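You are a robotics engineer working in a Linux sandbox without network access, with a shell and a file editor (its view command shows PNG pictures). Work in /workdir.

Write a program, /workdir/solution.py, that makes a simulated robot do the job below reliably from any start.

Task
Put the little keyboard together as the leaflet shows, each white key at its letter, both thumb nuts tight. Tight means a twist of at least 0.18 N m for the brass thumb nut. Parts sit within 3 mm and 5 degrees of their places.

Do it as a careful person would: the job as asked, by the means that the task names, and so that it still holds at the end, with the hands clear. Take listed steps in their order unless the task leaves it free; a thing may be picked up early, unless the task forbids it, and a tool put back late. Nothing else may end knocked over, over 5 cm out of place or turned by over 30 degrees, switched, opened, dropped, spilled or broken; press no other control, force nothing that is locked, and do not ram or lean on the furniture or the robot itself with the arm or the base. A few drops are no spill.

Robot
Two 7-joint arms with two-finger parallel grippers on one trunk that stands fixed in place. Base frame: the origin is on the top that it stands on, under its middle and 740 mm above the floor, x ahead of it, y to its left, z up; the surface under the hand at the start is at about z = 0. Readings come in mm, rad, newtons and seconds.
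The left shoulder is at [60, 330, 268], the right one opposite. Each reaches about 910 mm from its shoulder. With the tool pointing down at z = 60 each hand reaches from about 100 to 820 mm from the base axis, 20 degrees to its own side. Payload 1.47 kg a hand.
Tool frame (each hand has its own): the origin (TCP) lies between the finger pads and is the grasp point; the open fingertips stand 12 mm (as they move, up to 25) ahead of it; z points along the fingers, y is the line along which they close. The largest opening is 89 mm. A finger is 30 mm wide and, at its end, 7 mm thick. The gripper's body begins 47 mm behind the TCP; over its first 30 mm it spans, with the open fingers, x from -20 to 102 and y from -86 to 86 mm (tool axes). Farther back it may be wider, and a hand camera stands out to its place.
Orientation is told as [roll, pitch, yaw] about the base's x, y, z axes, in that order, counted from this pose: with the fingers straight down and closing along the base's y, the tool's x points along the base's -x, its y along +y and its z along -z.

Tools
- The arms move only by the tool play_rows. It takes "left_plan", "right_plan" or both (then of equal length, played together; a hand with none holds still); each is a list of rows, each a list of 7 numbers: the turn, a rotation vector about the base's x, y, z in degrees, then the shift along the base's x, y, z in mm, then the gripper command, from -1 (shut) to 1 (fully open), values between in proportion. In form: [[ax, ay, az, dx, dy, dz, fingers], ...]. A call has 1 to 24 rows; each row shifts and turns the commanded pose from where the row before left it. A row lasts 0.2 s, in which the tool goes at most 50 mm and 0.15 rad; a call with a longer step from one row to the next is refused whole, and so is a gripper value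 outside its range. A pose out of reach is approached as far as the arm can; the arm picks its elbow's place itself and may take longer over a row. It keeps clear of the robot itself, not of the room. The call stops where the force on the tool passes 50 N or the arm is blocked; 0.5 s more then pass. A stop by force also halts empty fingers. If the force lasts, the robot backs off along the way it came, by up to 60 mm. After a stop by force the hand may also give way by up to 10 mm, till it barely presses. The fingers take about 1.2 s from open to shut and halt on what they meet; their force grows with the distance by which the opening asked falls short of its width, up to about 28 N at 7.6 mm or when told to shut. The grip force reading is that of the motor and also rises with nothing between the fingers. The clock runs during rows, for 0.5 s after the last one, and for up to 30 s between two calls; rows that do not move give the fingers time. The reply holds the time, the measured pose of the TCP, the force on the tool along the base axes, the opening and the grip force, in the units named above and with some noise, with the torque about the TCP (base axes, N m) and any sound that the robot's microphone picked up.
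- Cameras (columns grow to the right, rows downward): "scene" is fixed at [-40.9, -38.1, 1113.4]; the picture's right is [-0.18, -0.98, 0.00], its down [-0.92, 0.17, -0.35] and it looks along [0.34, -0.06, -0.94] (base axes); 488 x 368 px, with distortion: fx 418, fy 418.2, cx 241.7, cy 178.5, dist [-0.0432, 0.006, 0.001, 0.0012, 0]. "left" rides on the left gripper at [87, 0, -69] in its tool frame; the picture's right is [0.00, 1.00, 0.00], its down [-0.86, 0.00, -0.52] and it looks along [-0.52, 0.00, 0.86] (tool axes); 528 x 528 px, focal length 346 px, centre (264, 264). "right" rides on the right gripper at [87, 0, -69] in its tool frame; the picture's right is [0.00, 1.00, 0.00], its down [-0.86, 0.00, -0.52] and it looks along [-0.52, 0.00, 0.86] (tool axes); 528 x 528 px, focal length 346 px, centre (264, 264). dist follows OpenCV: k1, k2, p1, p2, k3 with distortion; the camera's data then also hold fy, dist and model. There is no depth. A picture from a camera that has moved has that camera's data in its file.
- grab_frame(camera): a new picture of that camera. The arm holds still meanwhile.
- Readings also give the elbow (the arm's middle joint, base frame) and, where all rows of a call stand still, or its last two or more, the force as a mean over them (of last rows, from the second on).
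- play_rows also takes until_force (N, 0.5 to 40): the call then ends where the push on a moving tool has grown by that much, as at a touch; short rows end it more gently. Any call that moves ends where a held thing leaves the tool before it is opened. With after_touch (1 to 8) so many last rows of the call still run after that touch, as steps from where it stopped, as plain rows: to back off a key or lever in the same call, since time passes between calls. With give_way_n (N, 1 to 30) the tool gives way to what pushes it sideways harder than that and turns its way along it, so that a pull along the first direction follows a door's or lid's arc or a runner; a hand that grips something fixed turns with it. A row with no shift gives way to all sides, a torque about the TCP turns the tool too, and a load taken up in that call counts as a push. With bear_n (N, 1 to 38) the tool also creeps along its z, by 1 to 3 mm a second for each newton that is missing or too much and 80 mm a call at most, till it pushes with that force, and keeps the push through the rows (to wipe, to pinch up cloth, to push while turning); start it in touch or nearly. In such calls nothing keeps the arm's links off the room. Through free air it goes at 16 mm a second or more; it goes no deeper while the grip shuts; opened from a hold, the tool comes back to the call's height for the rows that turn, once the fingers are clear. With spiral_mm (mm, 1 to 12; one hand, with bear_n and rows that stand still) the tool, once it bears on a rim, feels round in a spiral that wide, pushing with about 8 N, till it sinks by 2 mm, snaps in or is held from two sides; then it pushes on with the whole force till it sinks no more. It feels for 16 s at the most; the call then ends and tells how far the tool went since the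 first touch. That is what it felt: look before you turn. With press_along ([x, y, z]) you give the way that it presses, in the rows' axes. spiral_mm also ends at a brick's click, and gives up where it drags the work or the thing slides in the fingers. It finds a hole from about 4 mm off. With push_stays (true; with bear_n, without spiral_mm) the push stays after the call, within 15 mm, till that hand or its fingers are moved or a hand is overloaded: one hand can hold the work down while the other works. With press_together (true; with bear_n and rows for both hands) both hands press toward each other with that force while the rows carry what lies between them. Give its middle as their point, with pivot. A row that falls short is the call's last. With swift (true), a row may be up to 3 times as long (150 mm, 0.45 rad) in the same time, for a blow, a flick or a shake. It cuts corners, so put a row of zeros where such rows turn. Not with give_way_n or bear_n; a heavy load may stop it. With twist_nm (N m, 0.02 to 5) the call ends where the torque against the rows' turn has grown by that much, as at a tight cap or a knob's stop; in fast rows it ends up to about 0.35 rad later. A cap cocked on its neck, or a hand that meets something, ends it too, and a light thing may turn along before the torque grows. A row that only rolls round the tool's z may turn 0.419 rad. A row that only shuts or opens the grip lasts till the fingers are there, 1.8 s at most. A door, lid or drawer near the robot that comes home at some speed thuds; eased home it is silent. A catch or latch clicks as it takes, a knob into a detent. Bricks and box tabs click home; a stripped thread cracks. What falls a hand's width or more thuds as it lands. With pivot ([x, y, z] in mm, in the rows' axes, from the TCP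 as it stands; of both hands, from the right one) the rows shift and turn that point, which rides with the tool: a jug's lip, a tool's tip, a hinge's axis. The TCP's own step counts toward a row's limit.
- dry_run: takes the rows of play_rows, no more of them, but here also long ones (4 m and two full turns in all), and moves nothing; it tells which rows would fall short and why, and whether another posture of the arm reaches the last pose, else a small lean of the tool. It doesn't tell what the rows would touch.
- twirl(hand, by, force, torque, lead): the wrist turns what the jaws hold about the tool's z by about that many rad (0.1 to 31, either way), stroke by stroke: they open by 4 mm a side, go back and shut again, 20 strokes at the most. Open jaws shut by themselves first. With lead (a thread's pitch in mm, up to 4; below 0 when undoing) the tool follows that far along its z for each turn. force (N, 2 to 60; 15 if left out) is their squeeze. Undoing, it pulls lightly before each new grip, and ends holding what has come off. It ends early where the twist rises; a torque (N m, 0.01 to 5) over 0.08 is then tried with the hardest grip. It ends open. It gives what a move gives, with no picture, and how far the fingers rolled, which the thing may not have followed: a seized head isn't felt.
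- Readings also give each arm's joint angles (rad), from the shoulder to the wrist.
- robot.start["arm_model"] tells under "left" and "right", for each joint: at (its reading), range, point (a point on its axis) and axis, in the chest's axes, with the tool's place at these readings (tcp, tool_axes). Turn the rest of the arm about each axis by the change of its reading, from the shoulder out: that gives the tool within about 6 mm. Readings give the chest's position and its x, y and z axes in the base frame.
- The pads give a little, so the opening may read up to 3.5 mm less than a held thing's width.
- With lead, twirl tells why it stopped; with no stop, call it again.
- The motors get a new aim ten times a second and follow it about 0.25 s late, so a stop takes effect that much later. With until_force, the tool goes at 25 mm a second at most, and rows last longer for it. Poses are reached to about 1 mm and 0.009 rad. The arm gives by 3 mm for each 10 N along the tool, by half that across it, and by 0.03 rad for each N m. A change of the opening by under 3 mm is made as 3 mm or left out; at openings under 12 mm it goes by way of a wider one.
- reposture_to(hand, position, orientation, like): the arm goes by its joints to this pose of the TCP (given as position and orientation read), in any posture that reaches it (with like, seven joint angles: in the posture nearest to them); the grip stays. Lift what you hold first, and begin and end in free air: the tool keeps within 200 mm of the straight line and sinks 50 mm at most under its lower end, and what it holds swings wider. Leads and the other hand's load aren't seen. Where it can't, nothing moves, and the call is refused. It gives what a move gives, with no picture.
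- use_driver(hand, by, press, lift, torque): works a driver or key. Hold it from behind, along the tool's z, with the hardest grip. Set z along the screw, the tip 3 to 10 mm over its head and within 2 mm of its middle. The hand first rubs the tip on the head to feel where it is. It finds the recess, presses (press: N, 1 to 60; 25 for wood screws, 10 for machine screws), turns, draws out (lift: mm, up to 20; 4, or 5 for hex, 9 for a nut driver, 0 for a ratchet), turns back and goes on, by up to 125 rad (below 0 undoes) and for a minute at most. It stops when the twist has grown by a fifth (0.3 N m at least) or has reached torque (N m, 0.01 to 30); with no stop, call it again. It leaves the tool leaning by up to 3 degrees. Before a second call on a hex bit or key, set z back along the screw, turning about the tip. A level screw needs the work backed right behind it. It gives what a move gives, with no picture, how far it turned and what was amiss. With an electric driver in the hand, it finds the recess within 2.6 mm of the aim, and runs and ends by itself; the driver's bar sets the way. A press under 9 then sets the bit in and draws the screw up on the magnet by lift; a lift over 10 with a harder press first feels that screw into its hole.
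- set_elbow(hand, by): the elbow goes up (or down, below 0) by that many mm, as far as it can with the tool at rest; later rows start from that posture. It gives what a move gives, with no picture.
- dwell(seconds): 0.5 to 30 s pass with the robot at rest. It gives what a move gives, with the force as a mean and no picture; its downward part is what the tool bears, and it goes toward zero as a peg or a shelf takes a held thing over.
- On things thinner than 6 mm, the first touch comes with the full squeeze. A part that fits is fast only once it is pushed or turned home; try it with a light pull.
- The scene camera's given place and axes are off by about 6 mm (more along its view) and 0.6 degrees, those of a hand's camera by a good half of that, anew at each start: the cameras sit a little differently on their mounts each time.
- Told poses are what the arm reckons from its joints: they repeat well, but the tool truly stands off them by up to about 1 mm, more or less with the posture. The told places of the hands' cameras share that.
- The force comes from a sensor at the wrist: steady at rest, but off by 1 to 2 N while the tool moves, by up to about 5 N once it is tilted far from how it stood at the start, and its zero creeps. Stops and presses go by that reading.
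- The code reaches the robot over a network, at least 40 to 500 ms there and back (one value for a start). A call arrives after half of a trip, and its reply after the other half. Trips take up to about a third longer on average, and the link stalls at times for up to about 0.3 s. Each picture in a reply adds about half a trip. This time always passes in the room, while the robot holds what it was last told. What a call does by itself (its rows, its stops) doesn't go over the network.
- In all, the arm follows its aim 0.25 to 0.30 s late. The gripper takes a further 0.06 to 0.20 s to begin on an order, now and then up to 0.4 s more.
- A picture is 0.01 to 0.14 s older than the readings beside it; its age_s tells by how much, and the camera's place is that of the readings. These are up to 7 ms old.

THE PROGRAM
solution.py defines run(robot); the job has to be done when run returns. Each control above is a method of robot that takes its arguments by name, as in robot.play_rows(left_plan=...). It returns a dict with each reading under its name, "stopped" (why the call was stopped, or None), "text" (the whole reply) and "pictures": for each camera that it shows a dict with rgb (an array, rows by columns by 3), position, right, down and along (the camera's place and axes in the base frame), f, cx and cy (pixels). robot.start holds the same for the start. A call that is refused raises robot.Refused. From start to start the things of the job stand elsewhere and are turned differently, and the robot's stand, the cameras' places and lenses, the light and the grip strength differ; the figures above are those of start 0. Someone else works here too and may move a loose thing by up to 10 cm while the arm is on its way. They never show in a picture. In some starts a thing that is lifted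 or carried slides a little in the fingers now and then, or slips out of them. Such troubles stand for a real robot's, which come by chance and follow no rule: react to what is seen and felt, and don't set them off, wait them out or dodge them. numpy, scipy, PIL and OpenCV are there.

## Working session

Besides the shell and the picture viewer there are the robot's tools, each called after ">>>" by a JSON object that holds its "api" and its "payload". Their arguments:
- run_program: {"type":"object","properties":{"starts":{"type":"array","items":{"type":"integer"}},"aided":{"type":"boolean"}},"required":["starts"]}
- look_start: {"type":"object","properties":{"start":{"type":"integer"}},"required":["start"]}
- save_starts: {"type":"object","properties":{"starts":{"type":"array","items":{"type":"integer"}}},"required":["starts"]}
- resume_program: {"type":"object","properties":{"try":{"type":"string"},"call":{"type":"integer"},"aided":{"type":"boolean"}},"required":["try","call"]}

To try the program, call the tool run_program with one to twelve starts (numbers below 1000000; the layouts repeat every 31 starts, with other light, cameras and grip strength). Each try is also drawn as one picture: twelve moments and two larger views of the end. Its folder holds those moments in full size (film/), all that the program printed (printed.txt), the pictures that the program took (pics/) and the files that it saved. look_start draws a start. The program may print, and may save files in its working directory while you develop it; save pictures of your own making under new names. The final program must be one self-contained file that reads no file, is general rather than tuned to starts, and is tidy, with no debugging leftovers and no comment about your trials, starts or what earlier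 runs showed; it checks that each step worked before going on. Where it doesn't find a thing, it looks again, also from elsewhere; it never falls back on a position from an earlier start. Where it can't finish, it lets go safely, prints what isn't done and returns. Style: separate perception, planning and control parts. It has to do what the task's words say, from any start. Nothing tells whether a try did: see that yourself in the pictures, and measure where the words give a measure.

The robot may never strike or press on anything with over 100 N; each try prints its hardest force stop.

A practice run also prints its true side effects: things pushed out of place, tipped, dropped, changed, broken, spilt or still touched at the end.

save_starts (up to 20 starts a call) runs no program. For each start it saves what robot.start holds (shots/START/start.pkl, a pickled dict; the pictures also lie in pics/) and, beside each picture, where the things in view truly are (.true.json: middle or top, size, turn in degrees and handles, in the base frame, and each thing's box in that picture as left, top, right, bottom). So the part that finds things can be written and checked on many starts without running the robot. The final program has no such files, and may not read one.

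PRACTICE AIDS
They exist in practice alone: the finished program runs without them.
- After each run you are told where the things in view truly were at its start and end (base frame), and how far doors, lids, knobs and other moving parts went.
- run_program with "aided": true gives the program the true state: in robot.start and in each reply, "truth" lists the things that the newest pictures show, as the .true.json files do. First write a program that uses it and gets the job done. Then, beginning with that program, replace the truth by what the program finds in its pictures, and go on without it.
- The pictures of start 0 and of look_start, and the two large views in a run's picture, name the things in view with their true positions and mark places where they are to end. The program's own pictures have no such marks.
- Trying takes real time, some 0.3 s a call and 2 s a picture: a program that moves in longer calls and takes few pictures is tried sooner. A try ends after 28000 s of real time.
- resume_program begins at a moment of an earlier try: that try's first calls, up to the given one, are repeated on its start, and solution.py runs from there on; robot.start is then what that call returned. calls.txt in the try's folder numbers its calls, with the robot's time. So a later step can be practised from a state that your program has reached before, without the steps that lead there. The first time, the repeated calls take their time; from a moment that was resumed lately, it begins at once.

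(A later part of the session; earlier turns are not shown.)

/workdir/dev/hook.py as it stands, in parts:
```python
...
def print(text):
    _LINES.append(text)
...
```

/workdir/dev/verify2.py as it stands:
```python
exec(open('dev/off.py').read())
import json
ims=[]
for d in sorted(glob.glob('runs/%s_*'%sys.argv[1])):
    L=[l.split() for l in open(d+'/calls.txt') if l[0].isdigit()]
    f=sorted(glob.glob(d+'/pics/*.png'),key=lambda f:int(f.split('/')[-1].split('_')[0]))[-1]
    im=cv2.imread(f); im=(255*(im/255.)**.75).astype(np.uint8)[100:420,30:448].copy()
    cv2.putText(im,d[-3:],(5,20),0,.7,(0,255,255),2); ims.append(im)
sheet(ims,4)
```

>>> {"api": "run_program", "payload": {"starts": [311,312,314,316,319,320,324,327,333,340,354,357]}}

```text
start 311: the program ran to its end; ended at 1297 s after 543 calls; force stops 0; side effects: none; picture: runs/039_start311/film.png
truly, at the start (base frame, mm): keyboard chassis middle [445.0, 150.0, 40.0], turned -90.0 degrees; low c white key middle [501.0, 489.0, 20.0], turned -88.0 degrees; d white key middle [321.0, 433.0, 20.0], turned -92.0 degrees; e white key middle [501.0, 377.0, 20.0], turned -89.0 degrees; f white key middle [274.0, 571.0, 20.0], turned 67.0 degrees; g white key middle [321.0, 377.0, 20.0], turned -88.0 degrees; a white key middle [501.0, 433.0, 20.0], turned -92.0 degrees; b white key middle [321.0, 489.0, 20.0], turned -89.0 degrees; high c white key middle [462.0, 589.0, 20.0], turned -84.0 degrees; black key middle [435.0, -47.0, 26.0], turned -94.0 degrees; black key middle [493.0, -110.0, 26.0], turned -91.0 degrees; black key middle [493.0, -155.0, 26.0], turned -89.0 degrees; black key middle [493.0, -200.0, 26.0], turned -92.0 degrees; black key middle [495.0, -306.0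, 25.0], turned -29.0 degrees; pitch wheel middle [275.0, -60.0, 36.0], turned 76.0 degrees; modulation wheel middle [346.0, -276.0, 36.0], turned -79.0 degrees
truly, at the end (base frame, mm): keyboard chassis middle [445.0, 150.0, 40.0], turned -90.0 degrees; low c white key middle [447.0, 199.0, 38.0], turned -90.0 degrees; d white key middle [447.0, 175.0, 38.0], turned -90.0 degrees; e white key middle [448.0, 152.0, 38.0], turned -90.0 degrees; f white key middle [447.0, 129.0, 38.0], turned -90.0 degrees; g white key middle [448.0, 105.0, 38.0], turned -90.0 degrees; a white key middle [448.0, 81.0, 38.0], turned -90.0 degrees; b white key middle [448.0, 57.0, 38.0], turned -90.0 degrees; high c white key middle [448.0, 34.0, 38.0], turned -90.0 degrees; black key middle [471.0, 161.0, 44.0], turned -90.0 degrees; black key middle [471.0, 66.0, 44.0], turned -90.0 degrees; black key middle [471.0, 94.0, 44.0], turned -90.0 degrees; black key middle [471.0, 190.0, 44.0], turned -90.0 degrees; black key middle [472.0, 120.0, 44.0], turned -90.0 degrees; pitch wheel middle [405.0, 282.0, 53.0], turned 90.0 degrees; modulation wheel middle [406.0, 246.0, 53.0], turned -90.0 degrees
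white key E: it is no longer where it was
white key E: the fingers did not get it
white key E: the fingers did not get it
The keyboard is put together.

start 312: the program ran to its end; ended at 1135 s after 569 calls; force stops 0; side effects: none; picture: runs/039_start312/film.png
truly, at the start (base frame, mm): keyboard chassis middle [445.0, 150.0, 40.0], turned -90.0 degrees; low c white key middle [501.0, 489.0, 20.0], turned -88.0 degrees; d white key middle [321.0, 433.0, 20.0], turned -92.0 degrees; e white key middle [501.0, 377.0, 20.0], turned -89.0 degrees; f white key middle [320.0, 591.0, 20.0], turned -64.0 degrees; g white key middle [321.0, 377.0, 20.0], turned -88.0 degrees; a white key middle [501.0, 433.0, 20.0], turned -92.0 degrees; b white key middle [321.0, 489.0, 20.0], turned -89.0 degrees; high c white key middle [531.0, 579.0, 20.0], turned 130.0 degrees; black key middle [493.0, -65.0, 26.0], turned -88.0 degrees; black key middle [493.0, -110.0, 26.0], turned -91.0 degrees; black key middle [493.0, -155.0, 26.0], turned -89.0 degrees; black key middle [473.0, -213.0, 26.0], turned 101.0 degrees; black key middle [550.0, -283.0, 26.0], turned 115.0 degrees; pitch wheel middle [342.0, -210.0, 36.0], turned 162.0 degrees; modulation wheel middle [205.0, -63.0, 25.0], turned -178.0 degrees
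truly, at the end (base frame, mm): keyboard chassis middle [445.0, 150.0, 40.0], turned -90.0 degrees; low c white key middle [448.0, 198.0, 38.0], turned -90.0 degrees; d white key middle [447.0, 174.0, 38.0], turned -90.0 degrees; e white key middle [448.0, 152.0, 38.0], turned -90.0 degrees; f white key middle [447.0, 128.0, 38.0], turned -90.0 degrees; g white key middle [448.0, 105.0, 38.0], turned -90.0 degrees; a white key middle [448.0, 80.0, 38.0], turned -90.0 degrees; b white key middle [448.0, 57.0, 38.0], turned -90.0 degrees; high c white key middle [447.0, 34.0, 38.0], turned -90.0 degrees; black key middle [472.0, 66.0, 44.0], turned -90.0 degrees; black key middle [471.0, 119.0, 44.0], turned -90.0 degrees; black key middle [470.0, 93.0, 44.0], turned -91.0 degrees; black key middle [472.0, 189.0, 44.0], turned -90.0 degrees; black key middle [472.0, 161.0, 44.0], turned -90.0 degrees; pitch wheel middle [405.0, 281.0, 53.0], turned 91.0 degrees; modulation wheel middle [406.0, 245.0, 53.0], turned -90.0 degrees
The keyboard is put together.

start 314: the program ran to its end; ended at 1313 s after 604 calls; force stops 0; side effects: none; picture: runs/039_start314/film.png
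truly, at the start (base frame, mm): keyboard chassis middle [445.0, 150.0, 40.0], turned -90.0 degrees; low c white key middle [501.0, 489.0, 20.0], turned -88.0 degrees; d white key middle [326.0, 442.0, 20.0], turned -91.0 degrees; e white key middle [501.0, 377.0, 20.0], turned -89.0 degrees; f white key middle [328.0, 583.0, 20.0], turned -83.0 degrees; g white key middle [321.0, 377.0, 20.0], turned -88.0 degrees; a white key middle [501.0, 433.0, 20.0], turned -92.0 degrees; b white key middle [294.0, 527.0, 20.0], turned -97.0 degrees; high c white key middle [494.0, 604.0, 20.0], turned -132.0 degrees; black key middle [493.0, -65.0, 26.0], turned -88.0 degrees; black key middle [493.0, -110.0, 26.0], turned -91.0 degrees; black key middle [623.0, -152.0, 10.0], turned -6.0 degrees; black key middle [502.0, -193.0, 26.0], turned 130.0 degrees; black key middle [570.0, -277.0, 26.0], turned 94.0 degrees; pitch wheel middle [343.0, -284.0, 36.0], turned 123.0 degrees; modulation wheel middle [216.0, -165.0, 15.0], turned 12.0 degrees
truly, at the end (base frame, mm): keyboard chassis middle [445.0, 150.0, 40.0], turned -90.0 degrees; low c white key middle [447.0, 199.0, 38.0], turned -90.0 degrees; d white key middle [448.0, 175.0, 38.0], turned -90.0 degrees; e white key middle [448.0, 152.0, 38.0], turned -90.0 degrees; f white key middle [447.0, 128.0, 38.0], turned -90.0 degrees; g white key middle [448.0, 104.0, 38.0], turned -90.0 degrees; a white key middle [448.0, 81.0, 38.0], turned -90.0 degrees; b white key middle [448.0, 57.0, 38.0], turned -90.0 degrees; high c white key middle [447.0, 33.0, 38.0], turned -90.0 degrees; black key middle [472.0, 67.0, 44.0], turned -91.0 degrees; black key middle [471.0, 120.0, 44.0], turned -90.0 degrees; black key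 middle [471.0, 93.0, 44.0], turned -90.0 degrees; black key middle [472.0, 189.0, 44.0], turned -90.0 degrees; black key middle [472.0, 161.0, 44.0], turned -90.0 degrees; pitch wheel middle [406.0, 282.0, 53.0], turned 90.0 degrees; modulation wheel middle [406.0, 245.0, 53.0], turned 90.0 degrees
The keyboard is put together.

start 316: the program ran to its end; ended at 1188 s after 542 calls; force stops 0; side effects: none; picture: runs/039_start316/film.png
truly, at the start (base frame, mm): keyboard chassis middle [445.0, 150.0, 40.0], turned -90.0 degrees; low c white key middle [484.0, 486.0, 20.0], turned 96.0 degrees; d white key middle [321.0, 433.0, 20.0], turned -92.0 degrees; e white key middle [501.0, 377.0, 20.0], turned -89.0 degrees; f white key middle [264.0, 598.0, 21.0], turned 50.0 degrees; g white key middle [321.0, 377.0, 20.0], turned -88.0 degrees; a white key middle [501.0, 433.0, 20.0], turned -92.0 degrees; b white key middle [321.0, 489.0, 20.0], turned -89.0 degrees; high c white key middle [491.0, 577.0, 20.0], turned -60.0 degrees; black key middle [493.0, -65.0, 26.0], turned -88.0 degrees; black key middle [493.0, -110.0, 26.0], turned -91.0 degrees; black key middle [493.0, -155.0, 26.0], turned -89.0 degrees; black key middle [493.0, -200.0, 26.0], turned -92.0 degrees; black key middle [497.0, -314.0, 24.0], turned 144.0 degrees; pitch wheel middle [307.0, -199.0, 36.0], turned -134.0 degrees; modulation wheel middle [314.0, -104.0, 36.0], turned -64.0 degrees
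truly, at the end (base frame, mm): keyboard chassis middle [445.0, 150.0, 40.0], turned -90.0 degrees; low c white key middle [448.0, 198.0, 38.0], turned -90.0 degrees; d white key middle [447.0, 175.0, 38.0], turned -90.0 degrees; e white key middle [448.0, 151.0, 38.0], turned -90.0 degrees; f white key middle [448.0, 128.0, 38.0], turned -90.0 degrees; g white key middle [447.0, 105.0, 38.0], turned -90.0 degrees; a white key middle [447.0, 81.0, 38.0], turned -90.0 degrees; b white key middle [448.0, 57.0, 38.0], turned -90.0 degrees; high c white key middle [448.0, 34.0, 38.0], turned -90.0 degrees; black key middle [471.0, 93.0, 44.0], turned -90.0 degrees; black key middle [471.0, 120.0, 44.0], turned -90.0 degrees; black key middle [471.0, 66.0, 44.0], turned -90.0 degrees; black key middle [470.0, 161.0, 44.0], turned -90.0 degrees; black key middle [471.0, 189.0, 44.0], turned -90.0 degrees; pitch wheel middle [406.0, 281.0, 53.0], turned -90.0 degrees; modulation wheel middle [405.0, 245.0, 53.0], turned -90.0 degrees
The keyboard is put together.

start 319: the program ran to its end; ended at 1486 s after 578 calls; force stops 0; side effects: none; picture: runs/039_start319/film.png
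truly, at the start (base frame, mm): keyboard chassis middle [480.0, -35.0, 40.0], turned 83.0 degrees; low c white key middle [500.0, 289.0, 20.0], turned -88.0 degrees; d white key middle [320.0, 233.0, 20.0], turned -92.0 degrees; e white key middle [500.0, 177.0, 20.0], turned -89.0 degrees; f white key middle [320.0, 345.0, 20.0], turned -91.0 degrees; g white key middle [320.0, 177.0, 20.0], turned -88.0 degrees; a white key middle [500.0, 233.0, 20.0], turned -92.0 degrees; b white key middle [320.0, 289.0, 20.0], turned -89.0 degrees; high c white key middle [506.0, 369.0, 20.0], turned -117.0 degrees; black key middle [517.0, -250.0, 26.0], turned -104.0 degrees; black key middle [493.0, -310.0, 26.0], turned -91.0 degrees; black key middle [504.0, -344.0, 26.0], turned 89.0 degrees; black key middle [516.0, -400.0, 26.0], turned 80.0 degrees; black key middle [497.0, -486.0, 26.0], turned -73.0 degrees; pitch wheel middle [240.0, -409.0, 36.0], turned -149.0 degrees; modulation wheel middle [342.0, -456.0, 36.0], turned 8.0 degrees
truly, at the end (base frame, mm): keyboard chassis middle [480.0, -35.0, 40.0], turned 83.0 degrees; low c white key middle [472.0, -83.0, 38.0], turned 83.0 degrees; d white key middle [475.0, -60.0, 38.0], turned 83.0 degrees; e white key middle [478.0, -35.0, 38.0], turned 83.0 degrees; f white key middle [480.0, -12.0, 38.0], turned 83.0 degrees; g white key middle [483.0, 10.0, 38.0], turned 83.0 degrees; a white key middle [486.0, 35.0, 38.0], turned 83.0 degrees; b white key middle [489.0, 58.0, 38.0], turned 83.0 degrees; high c white key middle [493.0, 81.0, 38.0], turned 83.0 degrees; black key middle [449.0, -71.0, 44.0], turned 83.0 degrees; black key middle [452.0, -42.0, 44.0], turned 83.0 degrees; black key middle [458.0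, -2.0, 44.0], turned 83.0 degrees; black key middle [464.0, 52.0, 44.0], turned 82.0 degrees; black key middle [461.0, 25.0, 44.0], turned 83.0 degrees; hinge cover middle [414.0, 7.0, 48.0], turned 83.0 degrees; brass thumb nut middle [428.0, 114.0, 64.0], turned 146.0 degrees
thumb nut 2: it left the fingers
The keyboard is put together.

start 320: the program ran to its end; ended at 1387 s after 593 calls; force stops 0; side effects: none; picture: runs/039_start320/film.png
truly, at the start (base frame, mm): keyboard chassis middle [445.0, 200.0, 40.0], turned -90.0 degrees; low c white key middle [501.0, 539.0, 20.0], turned -88.0 degrees; d white key middle [321.0, 483.0, 20.0], turned -92.0 degrees; e white key middle [501.0, 427.0, 20.0], turned -89.0 degrees; f white key middle [278.0, 644.0, 20.0], turned 140.0 degrees; g white key middle [321.0, 427.0, 20.0], turned -88.0 degrees; a white key middle [501.0, 483.0, 20.0], turned -92.0 degrees; b white key middle [321.0, 539.0, 20.0], turned -89.0 degrees; high c white key middle [471.0, 633.0, 20.0], turned -77.0 degrees; black key middle [493.0, -15.0, 26.0], turned -88.0 degrees; black key middle [493.0, -60.0, 26.0], turned -91.0 degrees; black key middle [538.0, -100.0, 26.0], turned -93.0 degrees; black key middle [502.0, -152.0, 26.0], turned 104.0 degrees; black key middle [511.0, -225.0, 26.0], turned 95.0 degrees; pitch wheel middle [418.0, -207.0, 36.0], turned 165.0 degrees; modulation wheel middle [353.0, -135.0, 36.0], turned -14.0 degrees
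truly, at the end (base frame, mm): keyboard chassis middle [445.0, 200.0, 40.0], turned -90.0 degrees; low c white key middle [448.0, 248.0, 38.0], turned -90.0 degrees; d white key middle [447.0, 225.0, 38.0], turned -90.0 degrees; e white key middle [448.0, 201.0, 38.0], turned -90.0 degrees; f white key middle [448.0, 178.0, 38.0], turned -90.0 degrees; g white key middle [448.0, 154.0, 38.0], turned -90.0 degrees; a white key middle [448.0, 131.0, 38.0], turned -90.0 degrees; b white key middle [447.0, 107.0, 38.0], turned -90.0 degrees; high c white key middle [447.0, 83.0, 38.0], turned -90.0 degrees; black key middle [471.0, 170.0, 44.0], turned -90.0 degrees; black key middle [471.0, 116.0, 44.0], turned -90.0 degrees; black key middle [472.0, 142.0, 44.0], turned -90.0 degrees; black key middle [472.0, 210.0, 44.0], turned -90.0 degrees; black key middle [472.0, 239.0, 44.0], turned -90.0 degrees; pitch wheel middle [406.0, 331.0, 53.0], turned 90.0 degrees; modulation wheel middle [406.0, 296.0, 53.0], turned -90.0 degrees
white key D: it is no longer where it was
The keyboard is put together.

start 324: the program ran to its end; ended at 1320 s after 602 calls; force stops 0; side effects: none; picture: runs/039_start324/film.png
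truly, at the start (base frame, mm): keyboard chassis middle [445.0, -150.0, 40.0], turned -90.0 degrees; low c white key middle [501.0, 189.0, 20.0], turned -88.0 degrees; d white key middle [321.0, 133.0, 20.0], turned -92.0 degrees; e white key middle [501.0, 77.0, 20.0], turned -89.0 degrees; f white key middle [279.0, 286.0, 20.0], turned -61.0 degrees; g white key middle [321.0, 77.0, 20.0], turned -88.0 degrees; a white key middle [501.0, 133.0, 20.0], turned -92.0 degrees; b white key middle [321.0, 189.0, 20.0], turned -89.0 degrees; high c white key middle [501.0, 308.0, 19.0], turned 23.0 degrees; black key middle [493.0, -365.0, 26.0], turned -88.0 degrees; black key middle [493.0, -410.0, 26.0], turned -91.0 degrees; black key middle [493.0, -455.0, 26.0], turned -89.0 degrees; black key middle [493.0, -500.0, 26.0], turned -92.0 degrees; black key middle [489.0, -588.0, 26.0], turned 143.0 degrees; pitch wheel middle [193.0, -435.0, 15.0], turned 167.0 degrees; modulation wheel middle [409.0, -590.0, 36.0], turned 59.0 degrees
truly, at the end (base frame, mm): keyboard chassis middle [445.0, -150.0, 40.0], turned -90.0 degrees; low c white key middle [447.0, -102.0, 38.0], turned -91.0 degrees; d white key middle [448.0, -125.0, 38.0], turned -91.0 degrees; e white key middle [448.0, -149.0, 38.0], turned -91.0 degrees; f white key middle [448.0, -172.0, 38.0], turned -90.0 degrees; g white key middle [448.0, -195.0, 38.0], turned -90.0 degrees; a white key middle [448.0, -220.0, 38.0], turned -90.0 degrees; b white key middle [447.0, -243.0, 38.0], turned -90.0 degrees; high c white key middle [448.0, -267.0, 38.0], turned -90.0 degrees; black key middle [471.0, -207.0, 44.0], turned -91.0 degrees; black key middle [472.0, -112.0, 44.0], turned -90.0 degrees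; pitch wheel middle [405.0, -19.0, 53.0], turned -90.0 degrees; modulation wheel middle [405.0, -54.0, 53.0], turned 90.0 degrees; hinge cover middle [515.0, -184.0, 48.0], turned -90.0 degrees; brass thumb nut middle [515.0, -291.0, 64.0], turned -10.0 degrees; brass thumb nut middle [515.0, -77.0, 64.0], turned 79.0 degrees
hinge cover: it is no longer where it was
The keyboard is put together.

start 327: the program ran to its end; ended at 1304 s after 579 calls; force stops 0; side effects: none; picture: runs/039_start327/film.png
truly, at the start (base frame, mm): keyboard chassis middle [445.0, -50.0, 40.0], turned -90.0 degrees; low c white key middle [501.0, 289.0, 20.0], turned -88.0 degrees; d white key middle [321.0, 233.0, 20.0], turned -92.0 degrees; e white key middle [501.0, 177.0, 20.0], turned -89.0 degrees; f white key middle [294.0, 384.0, 20.0], turned 103.0 degrees; g white key middle [321.0, 177.0, 20.0], turned -88.0 degrees; a white key middle [501.0, 233.0, 20.0], turned -92.0 degrees; b white key middle [321.0, 289.0, 20.0], turned -89.0 degrees; high c white key middle [469.0, 412.0, 18.0], turned -119.0 degrees; black key middle [493.0, -265.0, 26.0], turned -88.0 degrees; black key middle [493.0, -310.0, 26.0], turned -91.0 degrees; black key middle [527.0, -384.0, 26.0], turned 173.0 degrees; black key middle [580.0, -401.0, 26.0], turned -166.0 degrees; black key middle [451.0, -457.0, 26.0], turned -105.0 degrees; pitch wheel middle [340.0, -380.0, 36.0], turned -155.0 degrees; modulation wheel middle [408.0, -294.0, 36.0], turned -15.0 degrees
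truly, at the end (base frame, mm): keyboard chassis middle [445.0, -50.0, 40.0], turned -90.0 degrees; low c white key middle [447.0, -2.0, 38.0], turned -90.0 degrees; d white key middle [448.0, -26.0, 38.0], turned -90.0 degrees; e white key middle [449.0, -49.0, 38.0], turned -90.0 degrees; f white key middle [448.0, -72.0, 38.0], turned -90.0 degrees; g white key middle [448.0, -96.0, 38.0], turned -90.0 degrees; a white key middle [448.0, -120.0, 38.0], turned -90.0 degrees; b white key middle [448.0, -143.0, 38.0], turned -90.0 degrees; high c white key middle [448.0, -166.0, 38.0], turned -90.0 degrees; black key middle [471.0, -107.0, 44.0], turned -90.0 degrees; black key middle [472.0, -135.0, 44.0], turned -90.0 degrees; black key middle [471.0, -82.0, 44.0], turned -90.0 degrees; black key middle [472.0, -11.0, 44.0], turned -90.0 degrees; black key middle [472.0, -39.0, 44.0], turned -90.0 degrees; pitch wheel middle [406.0, 81.0, 53.0], turned -90.0 degrees; modulation wheel middle [405.0, 45.0, 53.0], turned -90.0 degrees
white key G: it is no longer where it was
The keyboard is put together.

start 333: the program ran to its end; ended at 1355 s after 584 calls; force stops 0; side effects: none; picture: runs/039_start333/film.png
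truly, at the start (base frame, mm): keyboard chassis middle [445.0, -150.0, 40.0], turned -90.0 degrees; low c white key middle [427.0, 211.0, 20.0], turned -82.0 degrees; d white key middle [321.0, 133.0, 20.0], turned -92.0 degrees; e white key middle [501.0, 77.0, 20.0], turned -89.0 degrees; f white key middle [297.0, 267.0, 20.0], turned -92.0 degrees; g white key middle [321.0, 77.0, 20.0], turned -88.0 degrees; a white key middle [534.0, 143.0, 20.0], turned -83.0 degrees; b white key middle [243.0, 199.0, 20.0], turned 86.0 degrees; high c white key middle [473.0, 324.0, 14.0], turned -45.0 degrees; black key middle [493.0, -365.0, 26.0], turned -88.0 degrees; black key middle [488.0, -397.0, 26.0], turned 85.0 degrees; black key middle [478.0, -476.0, 26.0], turned 58.0 degrees; black key middle [593.0, -531.0, 26.0], turned -152.0 degrees; black key middle [465.0, -550.0, 26.0], turned -65.0 degrees; pitch wheel middle [233.0, -437.0, 36.0], turned 20.0 degrees; modulation wheel middle [344.0, -577.0, 36.0], turned 0.0 degrees
truly, at the end (base frame, mm): keyboard chassis middle [445.0, -150.0, 40.0], turned -90.0 degrees; low c white key middle [448.0, -101.0, 38.0], turned -90.0 degrees; d white key middle [447.0, -125.0, 38.0], turned -90.0 degrees; e white key middle [448.0, -149.0, 38.0], turned -90.0 degrees; f white key middle [448.0, -172.0, 38.0], turned -90.0 degrees; g white key middle [447.0, -196.0, 38.0], turned -90.0 degrees; a white key middle [447.0, -219.0, 38.0], turned -90.0 degrees; b white key middle [448.0, -243.0, 38.0], turned -90.0 degrees; high c white key middle [447.0, -267.0, 38.0], turned -90.0 degrees; black key middle [471.0, -139.0, 44.0], turned -90.0 degrees; black key middle [471.0, -111.0, 44.0], turned -90.0 degrees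; black key middle [472.0, -208.0, 44.0], turned -90.0 degrees; black key middle [472.0, -234.0, 44.0], turned -90.0 degrees; black key middle [472.0, -180.0, 44.0], turned -90.0 degrees; pitch wheel middle [406.0, -18.0, 53.0], turned -90.0 degrees; modulation wheel middle [405.0, -54.0, 53.0], turned 90.0 degrees
The keyboard is put together.

start 340: the program ran to its end; ended at 1159 s after 559 calls; force stops 0; side effects: none; picture: runs/039_start340/film.png
truly, at the start (base frame, mm): keyboard chassis middle [445.0, -250.0, 40.0], turned -90.0 degrees; low c white key middle [500.0, 89.0, 20.0], turned -88.0 degrees; d white key middle [320.0, 33.0, 20.0], turned -92.0 degrees; e white key middle [500.0, -23.0, 20.0], turned -89.0 degrees; f white key middle [298.0, 183.0, 20.0], turned 82.0 degrees; g white key middle [320.0, -23.0, 20.0], turned -88.0 degrees; a white key middle [500.0, 33.0, 20.0], turned -92.0 degrees; b white key middle [299.0, 122.0, 20.0], turned -89.0 degrees; high c white key middle [500.0, 145.0, 20.0], turned -91.0 degrees; black key middle [493.0, -465.0, 26.0], turned -88.0 degrees; black key middle [493.0, -510.0, 26.0], turned -91.0 degrees; black key middle [493.0, -555.0, 26.0], turned -89.0 degrees; black key middle [493.0, -600.0, 26.0], turned -92.0 degrees; black key middle [571.0, -663.0, 26.0], turned -116.0 degrees; pitch wheel middle [233.0, -458.0, 36.0], turned -14.0 degrees; modulation wheel middle [393.0, -659.0, 36.0], turned 79.0 degrees
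truly, at the end (base frame, mm): keyboard chassis middle [445.0, -250.0, 40.0], turned -90.0 degrees; low c white key middle [447.0, -201.0, 38.0], turned -90.0 degrees; d white key middle [447.0, -225.0, 38.0], turned -90.0 degrees; e white key middle [448.0, -249.0, 38.0], turned -90.0 degrees; f white key middle [447.0, -272.0, 38.0], turned -90.0 degrees; g white key middle [447.0, -295.0, 38.0], turned -90.0 degrees; a white key middle [447.0, -319.0, 38.0], turned -90.0 degrees; b white key middle [448.0, -342.0, 38.0], turned -90.0 degrees; high c white key middle [447.0, -366.0, 38.0], turned -91.0 degrees; black key middle [471.0, -280.0, 44.0], turned -90.0 degrees; black key middle [471.0, -240.0, 44.0], turned -90.0 degrees; black key middle [471.0, -333.0, 44.0], turned -90.0 degrees; black key middle [470.0, -211.0, 44.0], turned -90.0 degrees; black key middle [470.0, -307.0, 44.0], turned -90.0 degrees; pitch wheel middle [405.0, -118.0, 53.0], turned 90.0 degrees; modulation wheel middle [406.0, -154.0, 53.0], turned 90.0 degrees
The keyboard is put together.

start 354: the program ran to its end; ended at 1369 s after 607 calls; force stops 0; side effects: none; picture: runs/039_start354/film.png
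truly, at the start (base frame, mm): keyboard chassis middle [445.0, 150.0, 40.0], turned -90.0 degrees; low c white key middle [501.0, 489.0, 20.0], turned -88.0 degrees; d white key middle [321.0, 433.0, 20.0], turned -92.0 degrees; e white key middle [501.0, 377.0, 20.0], turned -89.0 degrees; f white key middle [304.0, 590.0, 20.0], turned 160.0 degrees; g white key middle [321.0, 377.0, 20.0], turned -88.0 degrees; a white key middle [501.0, 433.0, 20.0], turned -92.0 degrees; b white key middle [321.0, 489.0, 20.0], turned -89.0 degrees; high c white key middle [501.0, 545.0, 20.0], turned -91.0 degrees; black key middle [518.0, -37.0, 26.0], turned -90.0 degrees; black key middle [536.0, -116.0, 26.0], turned -105.0 degrees; black key middle [493.0, -155.0, 26.0], turned -89.0 degrees; black key middle [520.0, -235.0, 26.0], turned 9.0 degrees; black key middle [441.0, -257.0, 26.0], turned 56.0 degrees; pitch wheel middle [320.0, -202.0, 36.0], turned 97.0 degrees; modulation wheel middle [309.0, -275.0, 36.0], turned 166.0 degrees
truly, at the end (base frame, mm): keyboard chassis middle [445.0, 150.0, 40.0], turned -90.0 degrees; low c white key middle [447.0, 198.0, 38.0], turned -90.0 degrees; d white key middle [447.0, 175.0, 38.0], turned -90.0 degrees; e white key middle [447.0, 151.0, 38.0], turned -90.0 degrees; f white key middle [448.0, 128.0, 38.0], turned -90.0 degrees; g white key middle [447.0, 105.0, 38.0], turned -90.0 degrees; a white key middle [447.0, 80.0, 38.0], turned -90.0 degrees; b white key middle [447.0, 57.0, 38.0], turned -90.0 degrees; high c white key middle [447.0, 33.0, 38.0], turned -90.0 degrees; black key middle [471.0, 65.0, 44.0], turned -90.0 degrees; black key middle [471.0, 93.0, 44.0], turned -91.0 degrees; black key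 middle [471.0, 119.0, 44.0], turned -90.0 degrees; black key middle [471.0, 189.0, 44.0], turned -90.0 degrees; black key middle [471.0, 161.0, 44.0], turned -90.0 degrees; pitch wheel middle [406.0, 281.0, 53.0], turned 90.0 degrees; modulation wheel middle [406.0, 245.0, 53.0], turned 90.0 degrees
black key 5: the fingers did not get it
black key 5: the fingers did not get it
thumb nut 1: it is no longer where it was
The keyboard is put together.

start 357: the program ran to its end; ended at 1148 s after 538 calls; force stops 0; side effects: none; picture: runs/039_start357/film.png
truly, at the start (base frame, mm): keyboard chassis middle [445.0, 100.0, 40.0], turned -90.0 degrees; low c white key middle [501.0, 439.0, 20.0], turned -88.0 degrees; d white key middle [321.0, 383.0, 20.0], turned -92.0 degrees; e white key middle [501.0, 327.0, 20.0], turned -89.0 degrees; f white key middle [375.0, 540.0, 20.0], turned 20.0 degrees; g white key middle [321.0, 327.0, 20.0], turned -88.0 degrees; a white key middle [501.0, 383.0, 20.0], turned -92.0 degrees; b white key middle [321.0, 439.0, 20.0], turned -89.0 degrees; high c white key middle [507.0, 536.0, 20.0], turned 45.0 degrees; black key middle [504.0, -109.0, 26.0], turned 80.0 degrees; black key middle [493.0, -160.0, 26.0], turned -91.0 degrees; black key middle [493.0, -205.0, 26.0], turned -89.0 degrees; black key middle [571.0, -256.0, 26.0], turned 105.0 degrees; black key middle [560.0, -349.0, 26.0], turned -158.0 degrees; pitch wheel middle [190.0, -60.0, 25.0], turned 107.0 degrees; modulation wheel middle [317.0, -305.0, 36.0], turned 107.0 degrees
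truly, at the end (base frame, mm): keyboard chassis middle [445.0, 100.0, 40.0], turned -90.0 degrees; low c white key middle [447.0, 149.0, 38.0], turned -90.0 degrees; d white key middle [447.0, 125.0, 38.0], turned -90.0 degrees; e white key middle [447.0, 101.0, 38.0], turned -90.0 degrees; f white key middle [448.0, 78.0, 38.0], turned -90.0 degrees; g white key middle [448.0, 54.0, 38.0], turned -90.0 degrees; a white key middle [447.0, 31.0, 38.0], turned -90.0 degrees; b white key middle [447.0, 8.0, 38.0], turned -90.0 degrees; high c white key middle [447.0, -16.0, 38.0], turned -90.0 degrees; black key middle [471.0, 16.0, 44.0], turned -90.0 degrees; black key middle [471.0, 111.0, 44.0], turned -90.0 degrees; black key middle [472.0, 70.0, 44.0], turned -90.0 degrees; black key middle [472.0, 43.0, 44.0], turned -90.0 degrees; black key middle [472.0, 139.0, 44.0], turned -90.0 degrees; pitch wheel middle [406.0, 231.0, 53.0], turned 90.0 degrees; modulation wheel middle [406.0, 195.0, 53.0], turned 90.0 degrees
white key B: it is no longer where it was
The keyboard is put together.
```

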